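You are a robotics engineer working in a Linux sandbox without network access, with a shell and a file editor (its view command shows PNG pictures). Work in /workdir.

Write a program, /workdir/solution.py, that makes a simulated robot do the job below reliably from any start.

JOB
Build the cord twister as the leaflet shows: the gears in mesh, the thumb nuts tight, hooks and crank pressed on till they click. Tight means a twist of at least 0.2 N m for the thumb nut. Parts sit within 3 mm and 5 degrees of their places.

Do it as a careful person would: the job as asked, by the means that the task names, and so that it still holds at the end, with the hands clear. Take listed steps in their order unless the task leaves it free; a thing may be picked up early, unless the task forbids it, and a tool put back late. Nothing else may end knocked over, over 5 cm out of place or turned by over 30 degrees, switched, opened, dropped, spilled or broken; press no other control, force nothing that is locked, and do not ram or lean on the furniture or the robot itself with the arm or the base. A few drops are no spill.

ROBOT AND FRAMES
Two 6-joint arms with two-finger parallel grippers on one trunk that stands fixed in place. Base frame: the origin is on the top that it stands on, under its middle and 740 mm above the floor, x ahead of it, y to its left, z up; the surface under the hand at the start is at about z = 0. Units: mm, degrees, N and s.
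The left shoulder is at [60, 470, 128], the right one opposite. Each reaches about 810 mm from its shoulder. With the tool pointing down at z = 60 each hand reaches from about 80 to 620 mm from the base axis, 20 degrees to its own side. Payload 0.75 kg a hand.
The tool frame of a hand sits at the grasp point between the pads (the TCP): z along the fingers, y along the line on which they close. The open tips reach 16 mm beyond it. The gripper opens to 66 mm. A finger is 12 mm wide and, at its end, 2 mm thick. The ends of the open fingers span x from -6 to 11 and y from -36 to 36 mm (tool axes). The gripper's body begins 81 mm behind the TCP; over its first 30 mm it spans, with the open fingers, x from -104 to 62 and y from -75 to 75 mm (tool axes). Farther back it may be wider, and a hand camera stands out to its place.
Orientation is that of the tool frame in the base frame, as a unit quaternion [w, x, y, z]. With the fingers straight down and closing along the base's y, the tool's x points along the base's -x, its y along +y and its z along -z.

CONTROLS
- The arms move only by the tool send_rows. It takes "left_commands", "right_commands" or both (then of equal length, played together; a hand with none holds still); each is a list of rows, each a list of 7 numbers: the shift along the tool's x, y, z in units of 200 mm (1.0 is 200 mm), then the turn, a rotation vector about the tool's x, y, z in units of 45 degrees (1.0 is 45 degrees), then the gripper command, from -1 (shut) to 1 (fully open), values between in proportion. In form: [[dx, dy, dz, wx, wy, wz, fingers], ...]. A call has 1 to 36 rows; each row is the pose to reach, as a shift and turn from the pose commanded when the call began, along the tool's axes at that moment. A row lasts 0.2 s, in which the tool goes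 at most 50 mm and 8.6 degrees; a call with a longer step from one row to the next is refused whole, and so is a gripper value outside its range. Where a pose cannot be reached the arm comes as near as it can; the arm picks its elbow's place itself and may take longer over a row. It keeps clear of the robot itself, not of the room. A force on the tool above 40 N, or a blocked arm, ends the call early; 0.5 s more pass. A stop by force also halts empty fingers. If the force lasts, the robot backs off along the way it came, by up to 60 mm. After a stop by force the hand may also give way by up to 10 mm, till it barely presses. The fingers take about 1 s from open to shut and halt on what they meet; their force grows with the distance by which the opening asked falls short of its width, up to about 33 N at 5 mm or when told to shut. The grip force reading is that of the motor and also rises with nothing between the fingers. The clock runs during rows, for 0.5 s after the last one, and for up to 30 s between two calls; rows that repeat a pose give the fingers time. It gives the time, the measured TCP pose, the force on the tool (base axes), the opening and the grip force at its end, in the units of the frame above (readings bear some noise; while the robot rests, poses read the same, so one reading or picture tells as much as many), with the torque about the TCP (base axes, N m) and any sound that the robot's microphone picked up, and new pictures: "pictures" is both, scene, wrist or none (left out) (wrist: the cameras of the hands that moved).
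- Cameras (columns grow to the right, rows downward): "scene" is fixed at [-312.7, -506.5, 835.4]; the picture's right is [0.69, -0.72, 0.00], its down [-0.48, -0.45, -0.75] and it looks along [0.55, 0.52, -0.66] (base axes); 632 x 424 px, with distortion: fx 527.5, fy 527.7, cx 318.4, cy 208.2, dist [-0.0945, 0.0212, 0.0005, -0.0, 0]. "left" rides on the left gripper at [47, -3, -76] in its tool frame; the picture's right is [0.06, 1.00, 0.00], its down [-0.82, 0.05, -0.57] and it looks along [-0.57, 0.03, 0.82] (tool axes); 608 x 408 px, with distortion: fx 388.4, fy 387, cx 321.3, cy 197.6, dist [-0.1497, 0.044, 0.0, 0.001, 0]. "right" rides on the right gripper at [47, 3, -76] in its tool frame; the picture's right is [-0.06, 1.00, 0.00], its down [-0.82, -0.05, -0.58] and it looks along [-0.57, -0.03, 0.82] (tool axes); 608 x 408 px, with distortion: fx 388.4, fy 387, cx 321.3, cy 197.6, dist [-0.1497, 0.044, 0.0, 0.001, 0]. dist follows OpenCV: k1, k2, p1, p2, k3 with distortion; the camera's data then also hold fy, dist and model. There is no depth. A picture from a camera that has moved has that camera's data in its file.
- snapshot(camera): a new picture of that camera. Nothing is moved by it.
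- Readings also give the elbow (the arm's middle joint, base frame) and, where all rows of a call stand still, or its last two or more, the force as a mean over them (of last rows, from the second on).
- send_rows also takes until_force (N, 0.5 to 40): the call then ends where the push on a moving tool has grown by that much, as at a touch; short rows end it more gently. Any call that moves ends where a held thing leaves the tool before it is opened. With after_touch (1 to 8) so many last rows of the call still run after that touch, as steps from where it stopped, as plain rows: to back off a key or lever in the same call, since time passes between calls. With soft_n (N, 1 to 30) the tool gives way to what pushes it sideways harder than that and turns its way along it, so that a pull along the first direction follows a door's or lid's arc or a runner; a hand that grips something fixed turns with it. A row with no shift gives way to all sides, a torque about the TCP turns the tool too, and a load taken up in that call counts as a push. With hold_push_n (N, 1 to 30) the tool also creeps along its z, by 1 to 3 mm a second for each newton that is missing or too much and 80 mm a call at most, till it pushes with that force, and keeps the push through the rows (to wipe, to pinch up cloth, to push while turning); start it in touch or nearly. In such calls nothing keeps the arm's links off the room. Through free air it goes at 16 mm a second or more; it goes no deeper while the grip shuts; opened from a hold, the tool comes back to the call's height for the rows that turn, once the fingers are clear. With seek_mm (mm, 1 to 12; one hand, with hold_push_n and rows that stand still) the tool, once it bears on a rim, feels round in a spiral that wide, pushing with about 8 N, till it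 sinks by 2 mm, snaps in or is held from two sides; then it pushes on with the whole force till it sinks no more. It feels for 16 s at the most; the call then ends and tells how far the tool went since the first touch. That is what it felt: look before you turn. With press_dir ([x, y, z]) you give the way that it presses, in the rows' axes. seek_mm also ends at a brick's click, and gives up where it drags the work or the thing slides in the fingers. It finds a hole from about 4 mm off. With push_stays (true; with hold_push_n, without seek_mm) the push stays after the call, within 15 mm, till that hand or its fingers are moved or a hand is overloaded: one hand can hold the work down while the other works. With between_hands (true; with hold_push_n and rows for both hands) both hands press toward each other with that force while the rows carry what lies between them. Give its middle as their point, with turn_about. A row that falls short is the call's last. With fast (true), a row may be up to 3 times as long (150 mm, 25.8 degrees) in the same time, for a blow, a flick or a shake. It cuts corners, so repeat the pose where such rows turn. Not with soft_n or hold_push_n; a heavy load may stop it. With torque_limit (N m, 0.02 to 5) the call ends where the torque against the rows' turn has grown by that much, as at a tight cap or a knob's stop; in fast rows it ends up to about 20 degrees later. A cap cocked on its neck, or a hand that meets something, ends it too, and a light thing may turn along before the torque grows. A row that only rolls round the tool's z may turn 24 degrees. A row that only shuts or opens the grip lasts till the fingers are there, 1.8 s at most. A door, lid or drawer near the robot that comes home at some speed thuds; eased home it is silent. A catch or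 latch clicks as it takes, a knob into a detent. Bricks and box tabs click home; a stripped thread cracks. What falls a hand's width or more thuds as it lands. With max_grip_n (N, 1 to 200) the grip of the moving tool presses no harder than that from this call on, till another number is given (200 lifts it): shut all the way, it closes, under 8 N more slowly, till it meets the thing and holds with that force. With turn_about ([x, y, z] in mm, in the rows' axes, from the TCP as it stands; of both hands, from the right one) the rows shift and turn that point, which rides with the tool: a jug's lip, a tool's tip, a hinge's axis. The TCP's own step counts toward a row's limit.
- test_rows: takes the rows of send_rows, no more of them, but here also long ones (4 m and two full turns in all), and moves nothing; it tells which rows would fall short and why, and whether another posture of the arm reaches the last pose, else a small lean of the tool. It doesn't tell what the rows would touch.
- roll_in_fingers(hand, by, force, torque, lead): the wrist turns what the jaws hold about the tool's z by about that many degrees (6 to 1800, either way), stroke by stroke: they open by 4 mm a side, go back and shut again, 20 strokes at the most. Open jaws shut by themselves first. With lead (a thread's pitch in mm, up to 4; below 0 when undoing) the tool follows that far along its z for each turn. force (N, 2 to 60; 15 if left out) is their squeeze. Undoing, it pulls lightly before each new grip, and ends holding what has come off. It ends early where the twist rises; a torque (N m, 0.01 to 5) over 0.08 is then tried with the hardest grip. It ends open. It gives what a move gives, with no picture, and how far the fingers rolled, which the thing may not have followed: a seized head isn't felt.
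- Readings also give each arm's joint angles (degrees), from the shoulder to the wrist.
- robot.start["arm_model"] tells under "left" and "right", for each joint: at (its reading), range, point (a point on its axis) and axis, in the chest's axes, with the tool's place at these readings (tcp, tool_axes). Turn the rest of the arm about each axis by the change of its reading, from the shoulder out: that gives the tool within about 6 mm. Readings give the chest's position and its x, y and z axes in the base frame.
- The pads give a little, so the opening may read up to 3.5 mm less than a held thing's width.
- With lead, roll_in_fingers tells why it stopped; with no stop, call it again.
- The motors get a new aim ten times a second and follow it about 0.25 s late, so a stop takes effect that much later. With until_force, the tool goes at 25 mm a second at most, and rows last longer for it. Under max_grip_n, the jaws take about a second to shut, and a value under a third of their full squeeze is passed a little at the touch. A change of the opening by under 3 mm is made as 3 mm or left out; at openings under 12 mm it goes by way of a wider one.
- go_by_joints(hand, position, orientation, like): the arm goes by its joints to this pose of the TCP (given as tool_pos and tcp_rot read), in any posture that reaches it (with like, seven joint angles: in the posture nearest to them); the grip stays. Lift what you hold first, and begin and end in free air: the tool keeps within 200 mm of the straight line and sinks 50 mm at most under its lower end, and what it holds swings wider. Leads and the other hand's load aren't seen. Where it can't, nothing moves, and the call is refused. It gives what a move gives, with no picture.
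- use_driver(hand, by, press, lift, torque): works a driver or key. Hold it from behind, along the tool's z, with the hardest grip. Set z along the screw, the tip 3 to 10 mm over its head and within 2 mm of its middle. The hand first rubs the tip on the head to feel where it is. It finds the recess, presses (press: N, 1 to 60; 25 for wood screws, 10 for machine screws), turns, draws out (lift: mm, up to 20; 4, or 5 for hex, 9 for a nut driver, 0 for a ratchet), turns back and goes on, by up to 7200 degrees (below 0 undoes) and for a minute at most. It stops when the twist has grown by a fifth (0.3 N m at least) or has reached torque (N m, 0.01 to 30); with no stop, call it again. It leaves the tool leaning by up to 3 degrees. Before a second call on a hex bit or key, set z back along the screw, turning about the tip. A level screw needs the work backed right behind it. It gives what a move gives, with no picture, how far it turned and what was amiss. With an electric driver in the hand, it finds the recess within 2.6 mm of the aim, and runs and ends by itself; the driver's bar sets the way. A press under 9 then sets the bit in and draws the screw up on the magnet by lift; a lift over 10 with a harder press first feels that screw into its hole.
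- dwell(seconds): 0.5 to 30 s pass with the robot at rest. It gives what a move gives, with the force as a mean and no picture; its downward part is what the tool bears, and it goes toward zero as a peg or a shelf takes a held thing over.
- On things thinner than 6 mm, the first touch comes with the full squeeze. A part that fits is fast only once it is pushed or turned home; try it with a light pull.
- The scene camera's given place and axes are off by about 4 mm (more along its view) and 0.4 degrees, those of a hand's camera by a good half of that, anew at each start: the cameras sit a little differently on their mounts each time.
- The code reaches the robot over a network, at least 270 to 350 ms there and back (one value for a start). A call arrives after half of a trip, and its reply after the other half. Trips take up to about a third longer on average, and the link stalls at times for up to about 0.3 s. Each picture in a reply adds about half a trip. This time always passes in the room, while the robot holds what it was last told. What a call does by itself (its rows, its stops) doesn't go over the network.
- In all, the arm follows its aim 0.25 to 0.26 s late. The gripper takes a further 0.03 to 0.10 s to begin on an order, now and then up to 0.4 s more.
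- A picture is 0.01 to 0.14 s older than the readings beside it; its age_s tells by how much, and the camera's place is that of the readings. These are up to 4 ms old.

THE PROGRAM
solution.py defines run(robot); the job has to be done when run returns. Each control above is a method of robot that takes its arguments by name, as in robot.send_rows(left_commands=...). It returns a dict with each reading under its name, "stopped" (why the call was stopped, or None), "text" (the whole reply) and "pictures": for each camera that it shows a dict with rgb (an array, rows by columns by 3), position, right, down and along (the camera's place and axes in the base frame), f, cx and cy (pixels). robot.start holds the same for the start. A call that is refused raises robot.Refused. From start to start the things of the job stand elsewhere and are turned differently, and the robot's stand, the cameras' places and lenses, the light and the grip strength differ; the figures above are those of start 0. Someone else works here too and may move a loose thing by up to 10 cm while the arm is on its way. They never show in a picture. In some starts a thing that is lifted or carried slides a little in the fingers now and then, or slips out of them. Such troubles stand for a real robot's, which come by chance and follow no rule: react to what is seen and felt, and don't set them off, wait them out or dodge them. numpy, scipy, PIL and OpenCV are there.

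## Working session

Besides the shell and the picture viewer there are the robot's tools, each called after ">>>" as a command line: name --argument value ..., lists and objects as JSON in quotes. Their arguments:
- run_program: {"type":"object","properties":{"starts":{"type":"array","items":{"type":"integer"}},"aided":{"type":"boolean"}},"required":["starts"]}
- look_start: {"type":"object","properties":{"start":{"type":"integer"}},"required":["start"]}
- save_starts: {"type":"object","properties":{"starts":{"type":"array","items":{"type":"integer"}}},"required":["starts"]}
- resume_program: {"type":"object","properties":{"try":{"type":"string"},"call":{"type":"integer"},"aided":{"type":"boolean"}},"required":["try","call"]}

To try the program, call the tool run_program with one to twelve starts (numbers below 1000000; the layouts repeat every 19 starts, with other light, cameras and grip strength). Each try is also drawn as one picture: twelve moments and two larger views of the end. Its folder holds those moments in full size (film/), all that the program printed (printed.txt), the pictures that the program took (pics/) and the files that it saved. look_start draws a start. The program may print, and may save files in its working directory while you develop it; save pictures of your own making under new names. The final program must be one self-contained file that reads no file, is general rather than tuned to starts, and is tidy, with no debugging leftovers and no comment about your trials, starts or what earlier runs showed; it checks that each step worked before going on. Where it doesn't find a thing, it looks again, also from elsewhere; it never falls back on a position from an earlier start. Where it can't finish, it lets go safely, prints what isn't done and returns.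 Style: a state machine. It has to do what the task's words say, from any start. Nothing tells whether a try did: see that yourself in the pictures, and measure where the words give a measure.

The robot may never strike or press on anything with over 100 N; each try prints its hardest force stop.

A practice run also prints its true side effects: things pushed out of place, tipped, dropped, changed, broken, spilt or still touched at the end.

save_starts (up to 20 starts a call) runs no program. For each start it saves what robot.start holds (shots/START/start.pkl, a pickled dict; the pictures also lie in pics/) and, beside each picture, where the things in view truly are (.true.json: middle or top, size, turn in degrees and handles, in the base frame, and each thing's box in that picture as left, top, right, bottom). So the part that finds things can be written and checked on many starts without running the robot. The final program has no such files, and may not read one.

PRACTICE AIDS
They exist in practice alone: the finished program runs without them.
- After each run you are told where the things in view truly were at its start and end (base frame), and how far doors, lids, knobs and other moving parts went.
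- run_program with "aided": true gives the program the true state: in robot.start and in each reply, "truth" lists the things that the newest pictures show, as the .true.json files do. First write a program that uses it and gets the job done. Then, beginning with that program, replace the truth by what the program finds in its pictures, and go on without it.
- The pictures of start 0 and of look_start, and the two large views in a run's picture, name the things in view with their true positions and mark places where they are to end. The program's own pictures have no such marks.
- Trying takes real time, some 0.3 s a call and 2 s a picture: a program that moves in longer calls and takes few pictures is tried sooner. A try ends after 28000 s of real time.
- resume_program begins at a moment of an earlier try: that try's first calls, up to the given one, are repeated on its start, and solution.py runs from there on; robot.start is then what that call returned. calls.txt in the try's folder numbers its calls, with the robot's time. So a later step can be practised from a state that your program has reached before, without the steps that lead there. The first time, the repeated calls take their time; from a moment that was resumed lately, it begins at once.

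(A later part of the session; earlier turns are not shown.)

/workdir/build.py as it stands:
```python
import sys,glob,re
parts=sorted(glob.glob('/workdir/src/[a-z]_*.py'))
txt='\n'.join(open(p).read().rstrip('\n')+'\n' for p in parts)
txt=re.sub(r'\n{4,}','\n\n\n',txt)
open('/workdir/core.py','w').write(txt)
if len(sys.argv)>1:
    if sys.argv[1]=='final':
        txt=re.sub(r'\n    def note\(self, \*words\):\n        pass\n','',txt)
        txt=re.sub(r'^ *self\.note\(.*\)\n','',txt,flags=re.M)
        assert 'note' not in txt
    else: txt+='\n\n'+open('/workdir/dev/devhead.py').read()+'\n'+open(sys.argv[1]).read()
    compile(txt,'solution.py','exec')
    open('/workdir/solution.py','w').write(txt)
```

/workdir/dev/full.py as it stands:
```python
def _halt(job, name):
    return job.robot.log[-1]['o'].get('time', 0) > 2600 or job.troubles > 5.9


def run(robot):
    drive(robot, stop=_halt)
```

```bash
cd /workdir && python3 build.py && python3 build.py dev/full.py && cat src/g_job.py
```

```text
# ---------------------------------------------------------------------------
# The job, as a state machine
# ---------------------------------------------------------------------------

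# A step of the leaflet: the part, its place on the base, and the heights at which its bore meets the pin, at which
# it comes to rest by its weight, and at which it is home. The nuts are gone over twice.
Step = collections.namedtuple("Step", "kind place entry rest seat")
STEPS = ([Step("middle gear", MIDDLE_PIN, PIN_TOP, WASHER_TOP, WASHER_TOP),
          Step("crank gear", CRANK_PIN, PIN_TOP, WASHER_TOP, WASHER_TOP)]
         + [Step("small gear", pin, PIN_TOP, WASHER_TOP, WASHER_TOP) for pin in SMALL_PINS]
         + [Step("sleeve", post, POST_TOP, PLATE_TOP, PLATE_TOP) for post in POSTS]
         + [Step("cover", MIDDLE_PIN, POST_TOP, COVER_FOOT, COVER_FOOT)]
         + [Step("nut", post, POST_TOP, THREAD_TOP, COVER_TOP) for post in POSTS] * 2
         + [Step("hook", pin, SHAFT_TOP, CATCH_TOP, CATCH_FOOT) for pin in SMALL_PINS]
         + [Step("crank", CRANK_PIN, SHAFT_TOP, CATCH_TOP, CATCH_FOOT)])
COVER_STEP = [step.kind for step in STEPS].index("cover")
# Turns of a part in itself that only a close look tells apart.
LIKENESSES = {kind: standing(360 / teeth, 90 / teeth) for kind, teeth in TEETH.items()}
LIKENESSES["nut"] = [np.eye(4), frame(Z * 13, turn(Y * 180))]
# Where the fingertips press a part home: the height on it, their opening and the greatest force.
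PRESSES = {"cover": (25.0, SHUT, 10), "hook": (18.3, 7.0, 31), "crank": (22.2, SHUT, 31)}
UNDER_GLASS = {"green": "dim", "yellow": "wire", "red": "wire", "black": "wire"}
NUT_OPENING, THREAD_PITCH, TIGHT, VERY_TIGHT = 38.0, 1.0, 0.27, 0.35
PATIENCE = 14

# Where the hands look from (x, y, yaw), and how they view the base (distance, yaw, angle from the vertical).
LOOKOUTS = {"left": [(300, 560, 0), (300, 380, 0), (300, 200, 0), (300, 40, 0), (330, 60, -170), (330, 200, -170),
                     (330, 380, -170), (340, 540, 165), (230, 300, 90), (400, 380, 90), (400, 500, -90),
                     (400, 230, -90), (200, 350, -90)],
            "right": [(300, -230, 0), (300, -60, 0), (330, -60, 170), (330, -230, 170), (170, -280, 90), (420, -280, 90)]}
BASE_VIEWS = {"left": [(400, -50, 45), (260, -40, 30), (240, -50, 60), (260, 40, 30), (250, 90, 20), (260, -10, 10),
                       (260, -120, 10), (240, -170, 25), (300, -90, 40)],
              "right": [(300, 70, 40), (400, 60, 45), (450, 90, 50), (380, 30, 40), (280, 70, 55), (380, 110, 50)]}
# Where a part may be put down to be taken anew, and about where each hand does so.
SPOTS = [np.array([x, y, 0.0]) for x in range(110, 440, 25) for y in range(-155, 480, 25)]
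STAGES = {"left": (240, 330, 0), "right": (220, -20, 0)}


def viewpoint(target, distance, yaw, slant):
    """The tool pose from which the hand's camera looks at a target."""
    rotation = hand_turn(yaw, slant - 35)
    return frame(np.asarray(target, float) - rotation @ (distance * np.array([-0.57, 0, 0.82]) + (47, 0, -76)), rotation)


def tips_at(point, yaw, aside):
    """The pose of the hand pointing straight down with its fingertips, aside mm along its x, at a point."""
    return frame(point - hand_turn(yaw) @ (aside, 0, TIP_Z), hand_turn(yaw))


def levelled(pose):
    return flat(pose[:3, 3] * (1, 1, 0), heading(pose[:, 0]))


class Job:
    """Each state is a method that returns the next one. A Trouble leads to recover, and too many of them to finish."""

    def __init__(self, robot):
        self.robot = robot
        self.left, self.right = Arm(robot, "left"), Arm(robot, "right")
        self.arm = self.left
        self.base = self.leaflet = None
        self.things, self.ghosts, self.built = [], [], {}
        self.done = self.surveys = self.troubles = 0
        self.base_lost = self.base_sure = self.fast = self.direct = False
        self.part = self.choice = self.opening = self.sighting = self.in_hand = None
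        self.seat = self.target = self.nut = self.stroke = None

    def work(self):
        state = self.survey
        while state:
            state = self.attempt(state)
        left_over = [step.kind for step in dict.fromkeys(STEPS[self.done:])]
        print("Not done: " + ", ".join(left_over) if left_over else "The cord twister is built.")

    def attempt(self, state):
        try:
            return state()
        except Exception as trouble:
            print(f"Step {self.done + 1}, {state.__name__}: {trouble}")
            self.troubles += 1
            if self.troubles > PATIENCE + 3:
                return None
            return self.recover if self.troubles <= PATIENCE and self.done < len(STEPS) else self.finish

    # What is known of the table

    @property
    def step(self):
        return STEPS[self.done]

    @property
    def holding(self):
        return self.in_hand is not None and self.arm.gap > HOLDS[self.part.kind].width - 6

    def mounted(self, but=None):
        """The solids of the parts that are built in, in the base's frame."""
        return [solid for thing in self.built.values() if thing is not but for solid in thing.solids]

    def fixed(self, but=None):
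        solids = list(ROBOT)
        if self.base is not None:
            solids += [solid.moved(self.base) for solid in BASE + self.mounted(but)]
        leaflets = [flat((485, y, 0)) for y in (-100, 150, 400)] if self.leaflet is None else [self.leaflet]
        return solids + [solid.moved(leaflet) for leaflet in leaflets for solid in LEAFLET]

    def room(self, but=None):
        return Room(self.fixed(but) + [solid for thing in self.things if thing is not self.part for solid in thing.solids])

    def load(self):
        """Points of the held part, in the tool frame."""
        if self.in_hand is None:
            return []
        corners = corners_of(SHAPES[self.part.kind])
        if self.part.kind == "cover":
            corners = np.linspace(*np.linspace(corners[[0, 4]], corners[[2, 6]], 12, axis=1), 16).reshape(-1, 3)
        return [apply(self.in_hand, corners)]

    def doubt(self, thing):
        """How often such a thing was not to be had at this place."""
        return sum(ghost.kind == thing.kind and norm(ghost.middle - thing.middle) < 20 for ghost in self.ghosts)

    # Ways to take a part and to set it in

    def seats(self):
        """The poses that the part of this step may have on the base, in the base's frame."""
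        step = self.step
        yaws = np.arange(0, 360, 15.0)
        if step.kind == "cover":
            yaws = [0.0]
        elif step.kind in TEETH and self.done:
            contact, pitch = heading(np.subtract(step.place, MIDDLE_PIN)), 360 / TEETH[step.kind]
            lead = (heading(self.built[STEPS[0]].pose[:, 0]) - contact) / 15
            yaws = contact + 180 + pitch * (0.5 - lead + np.arange(TEETH[step.kind]))
        return [flat((*step.place, step.seat), yaw) for yaw in yaws]

    def placing(self, in_hand, room):
        """The cost, the seat and the opening of the best way to build the part in from this hold, or None."""
        ways = []
        for seat in self.seats() if tilt_of(in_hand) > 132 else ():
            tool = self.base @ seat @ inv(in_hand)
            fit = fitness(self.left, tool, room, HOLDS[self.step.kind].width, 60)
            if fit:
                askew = abs(heading(-seat[:, 0])) / 150 if self.step.kind == "crank" else 0
                ways.append((fit[0] + abs(self.left.solve(tool)[5]) / 400 + askew, seat, fit[1]))
        return min(ways, key=lambda way: way[0], default=None)

    def grips(self, arm, thing, room):
        """The ways in which an arm can take a thing, as (cost, choice, opening), the best first."""
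        ways, sunk = [], np.clip(-corners_of(thing.solids)[:, 2].min(), 0, 3)
        for cost, *choice in grip_choices(thing):
            tool = shifted(grip_on(thing, *choice), Z * sunk)
            fit = fitness(arm, tool, room, HOLDS[thing.kind].width)
            if fit:
                ways.append((cost + fit[0] + abs(arm.solve(tool)[5]) / 400, choice, fit[1]))
        return sorted(ways, key=lambda way: way[0])

    def final_grip(self, thing, room):
        """The best grip of the left hand on a thing from which it can be built in, or None."""
        best = None
        for cost, choice, opening in self.grips(self.left, thing, room):
            if best and best[0] < cost + 1:
                break
            in_hand = inv(grip_on(thing, *choice)) @ thing.pose
            way = tilt_of(in_hand) > 134 and self.placing(in_hand, room)
            if way and (best is None or cost + way[0] < best[0]):
                best = cost + way[0], choice, opening
        return best

    def moving_grips(self, arm, thing, room):
        """The grips to move a thing with, as (cost, choice, opening, hold); those that can set it right come first."""
        ways = []
        for cost, choice, opening in self.grips(arm, thing, room):
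            in_hand = inv(grip_on(thing, *choice)) @ thing.pose
            penalty = min((penalty for penalty, _, _ in releases(thing.kind, in_hand)), default=50)
            ways.append((cost + penalty, choice, opening, in_hand))
        return sorted(ways, key=lambda way: way[0])

    def staging(self, arm, in_hand, room):
        """A good way to put the part down for the left hand (cost, pose when let go, pose at rest, opening), or None."""
        kind, ways = self.part.kind, []
        for penalty, held, rest in releases(kind, in_hand):
            alike, wanted = plumb(rest) and kind != "cover", 12
            for spot in sorted(SPOTS, key=lambda spot: norm(spot - STAGES[arm.side])):
                places = [flat(spot, yaw) for yaw in range(0, 360, 30)]
                fits = [(fitness(arm, place @ held @ inv(in_hand), room, HOLDS[kind].width), place) for place in places
                        if room.free(Thing(kind, place @ rest))]
                fits = sorted((entry for entry in fits if entry[0]), key=lambda entry: entry[0][0])
                for (cost, opening), place in fits[:1 if alike else None]:
                    moved = Thing(kind, place @ rest)
                    final = self.final_grip(moved, room)
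                    onward = [final] if final else self.moving_grips(self.left, moved, room)
                    if onward:
                        detour = 0 if final else 16 if arm is self.left else 24
                        ways.append((penalty + cost + detour + onward[0][0], place @ held, moved.pose, opening))
                        wanted -= (3 if alike else 1) * (1 if final else 0.3)
                if wanted <= 0:
                    break
        return min(ways, key=lambda way: way[0], default=None)

    # Moves

    def use(self, arm):
        """Make this the working arm, with the other one out of its way."""
        for other in (self.left, self.right):
            if other is not arm and norm((other.pose - PARKED[other.side])[:3, 3]) > 30:
                other.follow(route(other, PARKED[other.side], self.room()))
        self.arm = arm or self.arm

    def travel(self, goal, picture=False):
        pace = 35.0 if self.in_hand is None else 22.0
        self.arm.follow(route(self.arm, goal, self.room(), self.load(), pace), picture)

    def view_from(self, poses, clearance=15):
        """Yield a picture from each of the poses that the working arm can get to."""
        arm, room = self.arm, self.room()
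        for pose in poses:
            cost = strain(arm, pose, WIDE)
            if cost is not None and cost < 5 and room.clearance(pose, WIDE, True, self.load()) > clearance:
                arm.opening = WIDE if self.in_hand is None else SHUT
                try:
                    self.travel(pose, picture=True)
                except OutOfReach:
                    continue
                yield arm.look()

    def view_round(self, place, distance, count):
        """Yield so many pictures of a place from different sides."""
        outwards = heading(place - SHOULDER[self.arm.side])
        sides = ((0, 25), (55, 25), (-55, 25), (0, 50), (110, 20), (-110, 20), (30, 45), (-30, 45), (160, 15))
        poses = [viewpoint(place, distance, outwards + aside, slant) for aside, slant in sides]
        return itertools.islice(self.view_from(poses), count)

    def descend(self, goal, heights=(10, 4, 0)):
        """Come down to a pose in short moves, each of which takes out what the last one left."""
        for height in heights:
            self.arm.go(backed(goal, height), pace=12)
        self.arm.settle(goal)

    def push(self, force, way):
        """Push down ever harder until the force is reached, the hand slips by more than a way, or (True) it clicks."""
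        arm, start = self.arm, self.arm.pose
        arm.clicked = False
        for depth in range(7, 38, 3):
            arm.follow([arm.solve(shifted(start, -Z * depth))], pressing=True)
            self.note("push", depth, (arm.pose - start)[:3, 3], arm.push, arm.clicked)
            if arm.clicked or arm.push > force or norm((arm.pose - start)[:3, 3] * (2, 2, 1)) > way:
                break
        arm.relax()
        return arm.clicked

    def let_go(self, opening):
        self.arm.grip(opening)
        self.in_hand = None
        self.rise()

    def rise(self):
        self.arm.go(raised(self.arm, backed(self.arm.pose, 45), 0), pace=15)

    # Measurements

    def relook(self, shots, reach):
        """Measure the part anew; tells whether it lies about as it was thought to."""
        part, about = self.part, frame(apply(self.part.pose, HOLDS[self.part.kind].point))
        others = [solid for thing in self.things if thing is not part and norm(thing.middle - part.middle) < 150
                  for solid in thing.solids]
        turns, tips = (0,) if plumb(part.pose) else (-12, -6, 0, 6, 12), (0,)
        if part.kind == "hook" and not plumb(part.pose):
            turns, tips = range(0, 360, 10) if reach > 5 else turns, np.array([90, 104]) - tilt_of(part.pose)
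        across = towards(heading(part.pose[:, 2]) + 90)
        poses = [about @ frame(rotation=turn(Z * angle) @ turn(across * tip)) @ inv(about) @ part.pose @ likeness
                 for angle in turns for tip in tips for likeness in LIKENESSES.get(part.kind, [np.eye(4)])]
        rivals = [identify(part.kind, shots, poses, reach, others), refitted(part, shots[-1], others)][:len(shots)]
        for thing in rivals:
            thing.score = support_of(thing, shots[-1:], others)
        thing = max(rivals, key=lambda thing: thing.score)
        self.note("relook", shots, thing)
        if thing.score < LOOKS[part.kind].near:
            raise Trouble(f"the {part.kind} is not where it was")
        change = step_between(grip_on(part, *self.choice), grip_on(thing, *self.choice))
        tipped = abs(tilt_of(thing.pose) - tilt_of(part.pose)) > (7 if self.direct else 30)
        part.pose = thing.pose
        return norm(change[:3]) < reach + 3 and norm(change[3:]) < 20 and not tipped
< truncated lines 284-432 >
            self.arm.failures.append(tool)
            raise Trouble(f"the {self.part.kind} cannot be looked at")
        if self.relook([self.sighting], 10):
            return self.grasp
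        self.troubles += 0.5
        return self.plan if self.troubles < PATIENCE else self.finish

    def grasp(self):
        arm, part = self.arm, self.part
        arm.opening = self.opening
        self.travel(backed(grip_on(part, *self.choice), 36))
        arm.go(backed(grip_on(part, *self.choice), 12), picture=True)
        if not self.relook([self.sighting, arm.look()], 3):
            raise Trouble(f"the {part.kind} has moved")
        self.descend(grip_on(part, *self.choice), (5, 0))
        tool = arm.pose
        arm.grip(SHUT)
        self.note("gripped", arm.gap, step_between(grip_on(part, *self.choice), tool))
        if not -4.5 < arm.gap - HOLDS[part.kind].width < 2:
            arm.failures.append(tool)
            raise Trouble(f"the {part.kind} is not in the fingers")
        self.in_hand = inv(tool) @ part.pose
        self.in_hand[1, 3] -= apply(self.in_hand, HOLDS[part.kind].point)[1]
        arm.go(backed(tool, 40), pace=12, picture=True)
        self.measure_hold()
        return self.carry if self.direct else self.put_down

    def put_down(self):
        """Set the part on a free spot, from where the left hand takes it anew."""
        arm, way = self.arm, self.staging(self.arm, self.in_hand, self.room())
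        if not way:
            raise Trouble(f"there is no room to put the {self.part.kind} down")
        _, goal, rest, self.opening = way
        self.travel(shifted(goal @ inv(self.in_hand), Z * 30), picture=True)
        self.measure_hold()
        tool = goal @ inv(self.in_hand)
        arm.go(shifted(tool, Z * 4), pace=10)
        arm.go(shifted(tool, -Z * 1.5), pace=4, pressing=True)
        arm.relax()
        self.part.pose = shifted(rest, (arm.pose - tool)[:3, 3] * (1, 1, 0))
        self.note("put", self.part.middle, step_between(tool, arm.pose))
        self.let_go(self.opening)
        self.troubles += 0.5
        return self.plan if self.troubles < PATIENCE else self.finish

    # States: building a part in

    def carry(self):
        """Bring the part over its seat, and measure both from there."""
        step, way = self.step, self.placing(self.in_hand, self.room())
        if not way:
            return self.put_down
        _, seat, self.opening = way
        self.travel(shifted(self.base @ seat @ inv(self.in_hand), Z * (step.entry + 22 - step.seat)), picture=True)
        self.take_aim()
        if norm(step_between(self.arm.pose @ self.in_hand, self.target)[3:]) > 3:
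            self.arm.go(self.over(step.entry + 16), pace=12, picture=True)
            self.take_aim()
        return self.insert

    def take_aim(self):
        """Measure the hold and the base, and choose the seat for which the part has to turn least."""
        self.measure_hold()
        base, held = self.measure_base(self.arm.look()), self.arm.pose @ self.in_hand
        self.seat = min(self.seats(), key=lambda seat: norm(step_between(held, base @ seat)[3:]))
        self.target = base @ self.seat

    def over(self, height):
        """The tool pose that has the held part over its seat at this height."""
        return shifted(self.target, Z * (height - self.step.seat)) @ inv(self.in_hand)

    def height(self):
        return self.step.seat + (self.arm.pose @ self.in_hand - self.target)[2, 3]

    def work_in(self, height):
        """Feel round with the held part and twist it under a light push; tells whether it sinks towards a height."""
        arm, stuck = self.arm, self.height()
        start, twist = self.over(stuck - 4) @ self.in_hand, 180 / TEETH.get(self.step.kind, 120)
        for angles in np.arange(0, 1440, 30).reshape(-1, 6):
            poses = [nudged(start, np.r_[(0.5 + angle / 700) * towards(angle), 0, 0, twist * np.sin(np.radians(angle))])
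                     for angle in angles]
            arm.follow([arm.solve(pose @ inv(self.in_hand)) for pose in poses], pressing=True)
            self.note("wiggle", self.height(), arm.push)
            if self.height() < max(stuck - 2.5, height - 0.5):
                self.target = shifted(arm.pose @ self.in_hand, Z * (self.step.seat - self.height()))
                return True
        return False

    def insert(self):
        arm, step = self.arm, self.step
        self.descend(self.over(step.entry + 1.5))
        self.note("over", step_between(self.over(step.entry + 1.5) @ self.in_hand, arm.pose @ self.in_hand))
        first, last = step.entry - 7, step.rest - 2.5
        for height in np.linspace(first, last, 2 + int((first - last) / 12)):
            enough = step.rest + 1.8 if height == last and step.kind not in TEETH else max(height, step.rest) + 4.5
            arm.go(self.over(height), pace=6, pressing=True)
            self.note("down", height, self.height(), step_between(self.target, arm.pose @ self.in_hand)[:2], arm.push)
            while self.height() > enough and self.work_in(enough):
                arm.go(self.over(height), pace=6, pressing=True)
                self.note("again", height, self.height(), arm.push)
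            if self.height() > enough + 1.2:
                raise Trouble(f"the {step.kind} does not go on")
        self.fast = step.rest == step.seat
        if step.kind != "hook":
            arm.relax()
        elif self.push(24, 3):
            self.fast = True
        else:
            self.measure_hold()
            if self.height() > step.rest + 3:
                raise Trouble("the hook does not go on")
        self.things.remove(self.part)
        self.built[step] = Thing(step.kind, self.seat if self.fast else shifted(self.seat, Z * (step.rest - step.seat)))
        self.let_go(self.opening)
        return self.check

    def check(self):
        """See whether the part of this step is in its place."""
        step, thing = self.step, self.built[self.step]
        self.use(self.left)
        fits = []
        for shot in self.view_round(self.base[:3, 3] + Z * 10, 230, 3):
            base = self.measure_base(shot, thing, (3, 3, 0.7, 0.15, 0.15, 2))
            self.base = levelled(base)
            fits.append(self.measure_built(shot, base, thing))
            found = inv(base) @ fits[-1].pose
            rise = found[2, 3] - thing.pose[2, 3]
            down = rise < 1.8 and tilt_of(found) < 1.6 if step.kind == "cover" else rise < 3.5
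            if fits[-1].support > 0.4 and norm(found[:2, 3] - step.place) < 3 and down:
                if step.kind != "cover":
                    thing.pose = flat(thing.pose[:3, 3], heading(found[:, 0]))
                if step.kind in TEETH and self.done:
                    middle = self.built[STEPS[0]]
                    teeth = inv(base) @ self.measure_built(shot, base, middle).pose
                    middle.pose = flat(middle.pose[:3, 3], heading(teeth[:, 0]))
                return self.go_on
        if not fits:
            raise Trouble("the base cannot be looked at")
        best = max(fits, key=lambda fit: fit.support)
        return self.mend(best.pose if best.support > 0.5 else None)

    def go_on(self):
        """Make the part fast, or if it is, turn to the next step."""
        if not self.fast:
            return self.reach_nut if self.step.kind == "nut" else self.press
        self.done += 1
        self.troubles, self.left.failures, self.right.failures = 0, [], []
        self.fast = self.base_sure = False
        return self.choose

    def mend(self, pose):
        """The next state for a part that is not in its place: it stands proud at a pose, or it is gone."""
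        step, self.fast = self.step, False
        self.troubles += 1
        if self.troubles > PATIENCE:
            return self.finish
        if pose is not None and step.kind == "nut":
            self.built[step].pose[2, 3] = COVER_TOP + THREAD_PITCH / 4
        if pose is not None and step.kind in ("nut", *PRESSES) and (step.kind != "cover" or self.troubles < 3):
            return self.go_on
        planned = self.base @ self.built.pop(step).pose
        self.part = Thing(step.kind, planned if pose is None else pose)
        self.things.append(self.part)
        return self.seek if pose is None else self.plan

    def press(self):
        """Press the part home with the fingertips."""
        arm, step, thing = self.arm, self.step, self.built[self.step]
        height, opening, force = PRESSES[step.kind]
        room, ways = self.room(thing), []
        for yaw in range(0, 360, 180 if step.kind == "hook" else 15):
            hold = tips_at(Z * height, yaw, PAD_X)
            cost = strain(arm, self.base @ thing.pose @ hold, opening)
            if cost is not None and room.clearance(self.base @ thing.pose @ hold, WIDE / 2) > 0:
                ways.append((cost + abs(arm.solve(self.base @ thing.pose @ hold)[5]) / 400, hold))
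        if not ways:
            raise Trouble(f"the {step.kind} cannot be pressed")
        hold = min(ways, key=lambda way: way[0])[1]
        arm.opening = WIDE
        self.travel(shifted(self.base @ thing.pose @ hold, Z * 45), picture=True)
        tool = self.measure_base(arm.look(), thing) @ thing.pose @ hold
        arm.grip(opening)
        self.descend(shifted(tool, Z * 2.5), (26, 8, 0))
        self.fast = self.push(force, 9) or step.kind == "cover"
        self.rise()
        if not self.fast:
            raise Trouble(f"the {step.kind} has not clicked")
        thing.pose[2, 3] = step.seat
        return self.check

    # States: screwing a nut down

    def reach_nut(self):
        """Come over the nut, and find how far there is room to turn."""
        self.use(self.left)
        arm, room, pose = self.arm, self.room(), self.built[self.step].pose
        self.nut = apply(self.base, pose[:3, 3])
        joints = arm.solve(tips_at(self.nut + Z * 4.2, 0, 0))
        if joints is None:
            raise Trouble("the nut is out of reach")
        poses = {roll: true_pose(arm.side, np.r_[joints[:5], roll], arm.errors) for roll in range(-165, 166, 15)}
        runs = itertools.groupby(poses, lambda roll: room.clearance(poses[roll], NUT_OPENING) > 1)
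        rolls = max((list(run) for free, run in runs if free), key=len, default=[])
        if len(rolls) < 6:
            raise Trouble("there is no room to turn the nut")
        self.stroke = rolls[0], rolls[-1]
        arm.opening = NUT_OPENING
        self.travel(shifted(poses[rolls[2]], Z * 22))
        return self.screw if pose[2, 3] > COVER_TOP else self.tighten

    def take_nut(self):
        """Wind the open hand back, centre it on the nut and shut it. Returns the twist of the wrist's own friction."""
        arm = self.arm
        arm.grip(NUT_OPENING)
        arm.roll(self.stroke[0] - arm.joints[5], picture=True)
        drag, shot = np.clip(abs(arm.twist), 0.05, 0.14), arm.look()
        pose = scan([shot], SHAPES["nut"], [frame(self.nut)], 10)[0]
        fit = Fit([shot], SHAPES["nut"], pose, (2, 2, 2, 0.3, 0.3, 0.01), (8, 5, 3, 2))
        self.note("nut", shot, fit)
        if fit.support < 0.45:
            raise Trouble("the nut is not on its post")
        self.base = shifted(self.base, (fit.pose[:3, 3] - self.nut) * (1, 1, 0))
        self.nut = fit.pose[:3, 3]
        goal = tips_at(self.nut + Z * 4.2, heading(-arm.pose[:, 0]), 0)
        miss = step_between(arm.pose, goal)
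        if norm(miss[2:5]) > 1.2 or norm(miss[:2]) > 2.5:
            arm.go(shifted(goal, Z * 4), pace=6)
            arm.go(goal, pace=6)
        arm.settle(goal)
        arm.grip(SHUT)
        self.note("shut", step_between(goal, arm.pose), arm.gap, drag)
        if arm.gap < HOLDS["nut"].width - 5:
            raise Trouble("the nut is not in the fingers")
        return drag

    def screw(self):
        """One stroke: fast as far as the nut is sure to run free, then slowly until it meets the cover."""
        arm, pose = self.arm, self.built[self.step].pose
        self.take_nut()
        if pose[2, 3] == THREAD_TOP:
            arm.go(shifted(arm.pose, -Z * 2.5), pace=6, pressing=True)
        while arm.joints[5] < self.stroke[1] - 15 and not arm.reply["stopped"]:
            start, free = arm.joints[5], 360 * ((pose[2, 3] - COVER_TOP) / THREAD_PITCH - 0.3)
            if free > 20:
                arm.roll(min(free, self.stroke[1] - start), torque_limit=0.2)
            else:
                arm.roll(min(135, self.stroke[1] - start), 4.5, torque_limit=0.15)
            pose[2, 3] = max(pose[2, 3] - THREAD_PITCH * (arm.joints[5] - start) / 360, COVER_TOP + THREAD_PITCH / 4)
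            self.note("stroke", arm.joints[5] - start, pose[2, 3], arm.twist, arm.push, arm.reply["stopped"])
        if arm.reply["stopped"]:
            pose[2, 3] = COVER_TOP
            self.let_go(NUT_OPENING + 10)
            return self.reach_nut
        self.troubles += (self.stroke[1] - self.stroke[0]) / 330 * (free < 20)
        return self.screw if self.troubles < PATIENCE else self.finish

    def tighten(self):
        """Turn on by small steps until the nut is well tight or the fingers have slipped round one of its corners."""
        arm, drag, twists = self.arm, self.take_nut(), [0.0]
        while len(twists) < 16 and twists[-1] < VERY_TIGHT:
            arm.roll(4, 2.1)
            twists.append(arm.twist - drag)
        self.note("twists", np.array(twists))
        self.let_go(NUT_OPENING + 10)
        self.fast = max(twists) > TIGHT
        if not self.fast:
            self.built[self.step].pose[2, 3] = COVER_TOP + THREAD_PITCH / 4
            raise Trouble("the nut is not tight yet")
        return self.check

    # States: troubles and the end

    def recover(self):
        """Get the hand clear, and take the step up again from where things are now."""
        arm = self.arm
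        if not self.holding:
            if self.in_hand is not None:
                self.part.pose, self.in_hand = arm.pose @ self.in_hand, None
            if arm.opening == SHUT:
                arm.grip(min(WIDE, arm.gap + 14))
        if arm.pose[2, 3] < 100:
            self.rise()
        if self.base_lost:
            return self.seek_base
        if self.step in self.built:
            return self.check
        if self.holding:
            return self.carry if self.direct and self.troubles % 4 < 3 else self.put_down
        return self.survey if self.part is None else self.seek

    def finish(self):
        """Set down what is still held, and take both hands out of the way."""
        arm = self.arm
        if self.holding and self.troubles < PATIENCE + 2:
            self.put_down()
        elif self.holding:
            arm.go(shifted(arm.pose, -Z * self.room().clearance(arm.pose, arm.gap, False, self.load())), pace=6)
        if arm.opening == SHUT:
            self.let_go(min(WIDE, arm.gap + 14))
        self.use(None)

    def note(self, *words):
        pass


def run(robot):
    Job(robot).work()
```

```bash
cd /workdir && cat dev/devhead.py; ls runs | tail -30; cat tmp/nn.sh; nproc
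```

```text
import pickle as _pickle, time as _time, traceback as _tb, copy as _copy
np.set_printoptions(suppress=True, linewidth=200, precision=2)


class Rec:
    def __init__(s, r):
        s.file = open('log.pkl', 'wb'); s.r = r; s.start = r.start; s.log = []; s.Refused = r.Refused; s.add('start', {}, r.start)

    def add(s, n, k, o):
        o = dict(o)
        if o.get('pictures'): o['pictures'] = {c: dict(p, rgb=cv2.imencode('.png', p['rgb'])[1]) for c, p in o['pictures'].items()}
        _pickle.dump(dict(name=n, args=k, o=o), s.file); s.file.flush(); s.log.append(dict(name=n, o={x: o[x] for x in ('time', 'left_tool_pos', 'right_tool_pos') if x in o}))

    def __getattr__(s, n):
        def f(**k):
            o = getattr(s.r, n)(**k); s.add(n, k, o); return o
        return f

    def save(s):
        s.file.close()


def _overlay(v, solids, pose, others=(), crop=None, scale=1, text=''):
    im = np.clip(v.image, 0, 255).astype(np.uint8)
    if scale != 1: im = cv2.resize(im, None, fx=scale, fy=scale, interpolation=cv2.INTER_CUBIC)
    P = outline(v, solids, pose, others)[0]
    for u in v.pixels(apply(pose, P)): cv2.circle(im, tuple(int(x) for x in ((u + 0.5) * scale - 0.5) * 16), 8, (0, 255, 255), -1, cv2.LINE_AA, 4)
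    im = im[::-1, ::-1].copy(); cv2.putText(im, str(text), (3, 14), 0, 0.45, (255, 0, 255), 1)
    return im


class Halt(Exception): pass


class Dev(Job):
    out = None; count = 0; offset = 0; stop = staticmethod(lambda job, name: False); errors = []
    def n(s): return len(s.robot.log) - 1 + Dev.offset
    def say(s, *w):
        Dev.out.write('%d %s\n' % (s.n(), ' '.join(str(x) for x in w))); Dev.out.flush()

    def pic(s, im):
        Dev.count += 1
        cv2.imwrite('n%03d.jpg' % Dev.count, im[..., ::-1], [1, 88]); return 'n%03d' % Dev.count

    def note(s, what, *w):
        if what == 'relook':
            shots, t = w
            s.say(' relook', t.kind, '%.2f' % t.score, t.middle, 'moved', t.middle - s.part.middle, 'tilt %.1f' % tilt_of(t.pose), s.pic(_overlay(shots[-1], SHAPES[t.kind], t.pose, text='relook %.2f' % t.score)))
        elif what == 'hold':
            shot, f, old = w; new = inv(shot.tool) @ f.pose; c = frame(apply(inv(old), pad_of(s.part.kind)))
            s.say(' hold %.2f n%d' % (f.support, f.count), step_between(old @ c, new @ c), 'gap', s.arm.gap, s.pic(_overlay(shot, SHAPES[s.part.kind], f.pose, text='hold %.2f' % f.support)))
        elif what == 'base':
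            shot, f, others, marks = w
            s.say(' base %.2f n%d' % (f.support, f.count), step_between(s.base, f.pose), s.pic(_overlay(shot, marks, f.pose, others, text='base %.2f' % f.support)))
        elif what == 'nut':
            shot, f = w
            s.say(' nut %.2f' % f.support, f.pose[:3, 3], 'in tool', (inv(shot.tool) @ f.pose)[:3, 3], s.pic(_overlay(shot, SHAPES['nut'], f.pose)) if f.support < 0.6 else '')
        elif what == 'built':
            shot, f, t, base = w
            s.say(' built', t.kind, '%.2f n%d' % (f.support, f.count), step_between(t.pose, inv(base) @ f.pose), s.pic(_overlay(shot, SHAPES[t.kind], f.pose, text='built %.2f' % f.support)) if f.support < 0.6 else '')
        else:
            s.say(' ' + what, *w)

    def dump(s, name):
        d = dict(s.__dict__); d.pop('robot'); d['sighting'] = None
        arms = {}
        for k in ('left', 'right'):
            a = dict(d.pop(k).__dict__); a.pop('robot'); a.pop('reply'); arms[k] = a
        d['arm'] = s.arm.side
        enc = lambda t: None if t is None else dict(t.__dict__)
        d['part'] = s.things.index(s.part) if s.part in s.things else enc(s.part)
        d['things'] = [enc(t) for t in s.things]; d['ghosts'] = [enc(t) for t in s.ghosts]
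        d['built'] = {STEPS.index(k): enc(t) for k, t in s.built.items()}
        _pickle.dump((d, arms, name), open('state_%d.pkl' % s.n(), 'wb'))
        o = next(e['o'] for e in s.robot.log[::-1] if 'left_tool_pos' in e['o'])
        print(s.n(), o['time'], *o['left_tool_pos'], *o['right_tool_pos'], file=open('sigs.txt', 'a'))

    @classmethod
    def load_state(cls, robot, path):
        d, arms, name = _pickle.load(open(path, 'rb')); s = cls.__new__(cls)
        s.__dict__.update(ghosts=[], surveys=1, troubles=0, base_lost=False, base_sure=False, fast=False, direct=True, sighting=None); s.__dict__.update(d); s.robot = robot
        for k in arms:
            a = Arm.__new__(Arm); a.failures, a.clicked, a.gains = [], False, 1.0; a.__dict__.update(arms[k]); a.robot = robot; a.read(dict(robot.start, pictures={})); setattr(s, k, a)
        def dec(x):
            t = Thing.__new__(Thing); t.__dict__.update(x); return t
        s.arm = getattr(s, d['arm']); s.things = [dec(x) for x in d['things']]; s.ghosts = [dec(x) for x in s.ghosts]
        if isinstance(d['built'], list): s.done = len(d['built']); d['built'] = dict(enumerate(d['built']))
        s.built = {STEPS[k]: dec(x) for k, x in d['built'].items()}
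        s.part = None if d['part'] is None else s.things[d['part']] if isinstance(d['part'], int) else dec(d['part'])
        Dev.offset = int(path.split('_')[-1].split('.')[0])
        return s, getattr(s, {'grasp': 'locate'}.get(name, name))

    def attempt(s, state):
        name = state.__name__
        s.dump(name)
        if Dev.stop(s, name): raise Halt
        t0 = _time.process_time()
        s.say(name.upper(), s.done, s.arm.side, s.part.kind if s.part else '', 't=%.0f' % s.robot.log[-1]['o'].get('time', 0))
        def inner():
            try: return state()
            except Exception as e:
                s.say(' TROUBLE', type(e).__name__, e, _tb.format_exc()[-900:] if not isinstance(e, Trouble) else ''); raise
        inner.__name__ = name
        new = Job.attempt(s, inner)
        if name == 'survey': s.say(' things', [(t.kind, t.middle.round().tolist(), round(float(t.score), 2)) for t in s.things], s.left.errors, s.right.errors, 'leaflet', None if s.leaflet is None else s.leaflet[:2, 3])
        if name == 'plan': s.say(' choice', s.arm.side, s.choice, s.opening, s.direct)
        if _time.process_time() - t0 > 2: s.say(' cpu %.1f' % (_time.process_time() - t0))
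        return new


def _find_state(o):
    import glob
    sig = np.r_[o['time'], o['left_tool_pos'], o['right_tool_pos']]; best = []
    for f in sorted(glob.glob('/workdir/runs/*/sigs.txt')):
        for l in open(f):
            v = np.array(l.split(), float); best.append((norm((v[1:] - sig) * np.r_[0.02, np.ones(6)]), f.replace('sigs.txt', 'state_%d.pkl' % v[0])))
    d, f = min(best); print('resume', f[14:], round(d, 2)); return f


def drive(robot, resume=None, stop=lambda job, state: False, then=None, first=None):
    robot = Rec(robot); Dev.out = open('notes.txt', 'w'); Dev.stop = staticmethod(stop); job = None
    try:
        if robot.start['time'] > 0: job, state = Dev.load_state(robot, _find_state(robot.start)); state = getattr(job, resume) if resume else state
        else:
            job = Dev(robot); state = job.survey
        if first: state = first(job) or state
        try:
            while state: state = job.attempt(state)
        except Halt: pass
        if then: then(job)
    except Exception:
        print(_tb.format_exc()[-500:]); Dev.out.write(_tb.format_exc())
    finally:
        print('done', job and job.done, 'of', len(STEPS), 'calls', len(robot.log), 'cpu %.0f' % _time.process_time())
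        robot.save(); Dev.out.close()
034_start30
034_start32
034_start33
034_start34
034_start35
034_start37
034_start38
035_start34
035_start39
035_start40
035_start41
035_start43
035_start44
035_start45
035_start48
035_start50
035_start55
036_start41
037_start57
037_start59
037_start60
037_start61
037_start63
037_start65
037_start66
037_start68
037_start70
037_start71
037_start73
037_start75
#!/bin/bash
# nn.sh run from to
awk -v a=$2 -v b=$3 '$1+0>=a && $1+0<=b' /workdir/runs/$1/notes.txt | sed -E 's/np.float64//g; s/([0-9]\.[0-9]{2})[0-9]+/\1/g; s/  +/ /g; s/\[ /[/g' | grep -v -E " cpu |RECOVER|GO_ON|CHOOSE|LOCATE| PLAN" | cut -c1-${4:-120}
2
```

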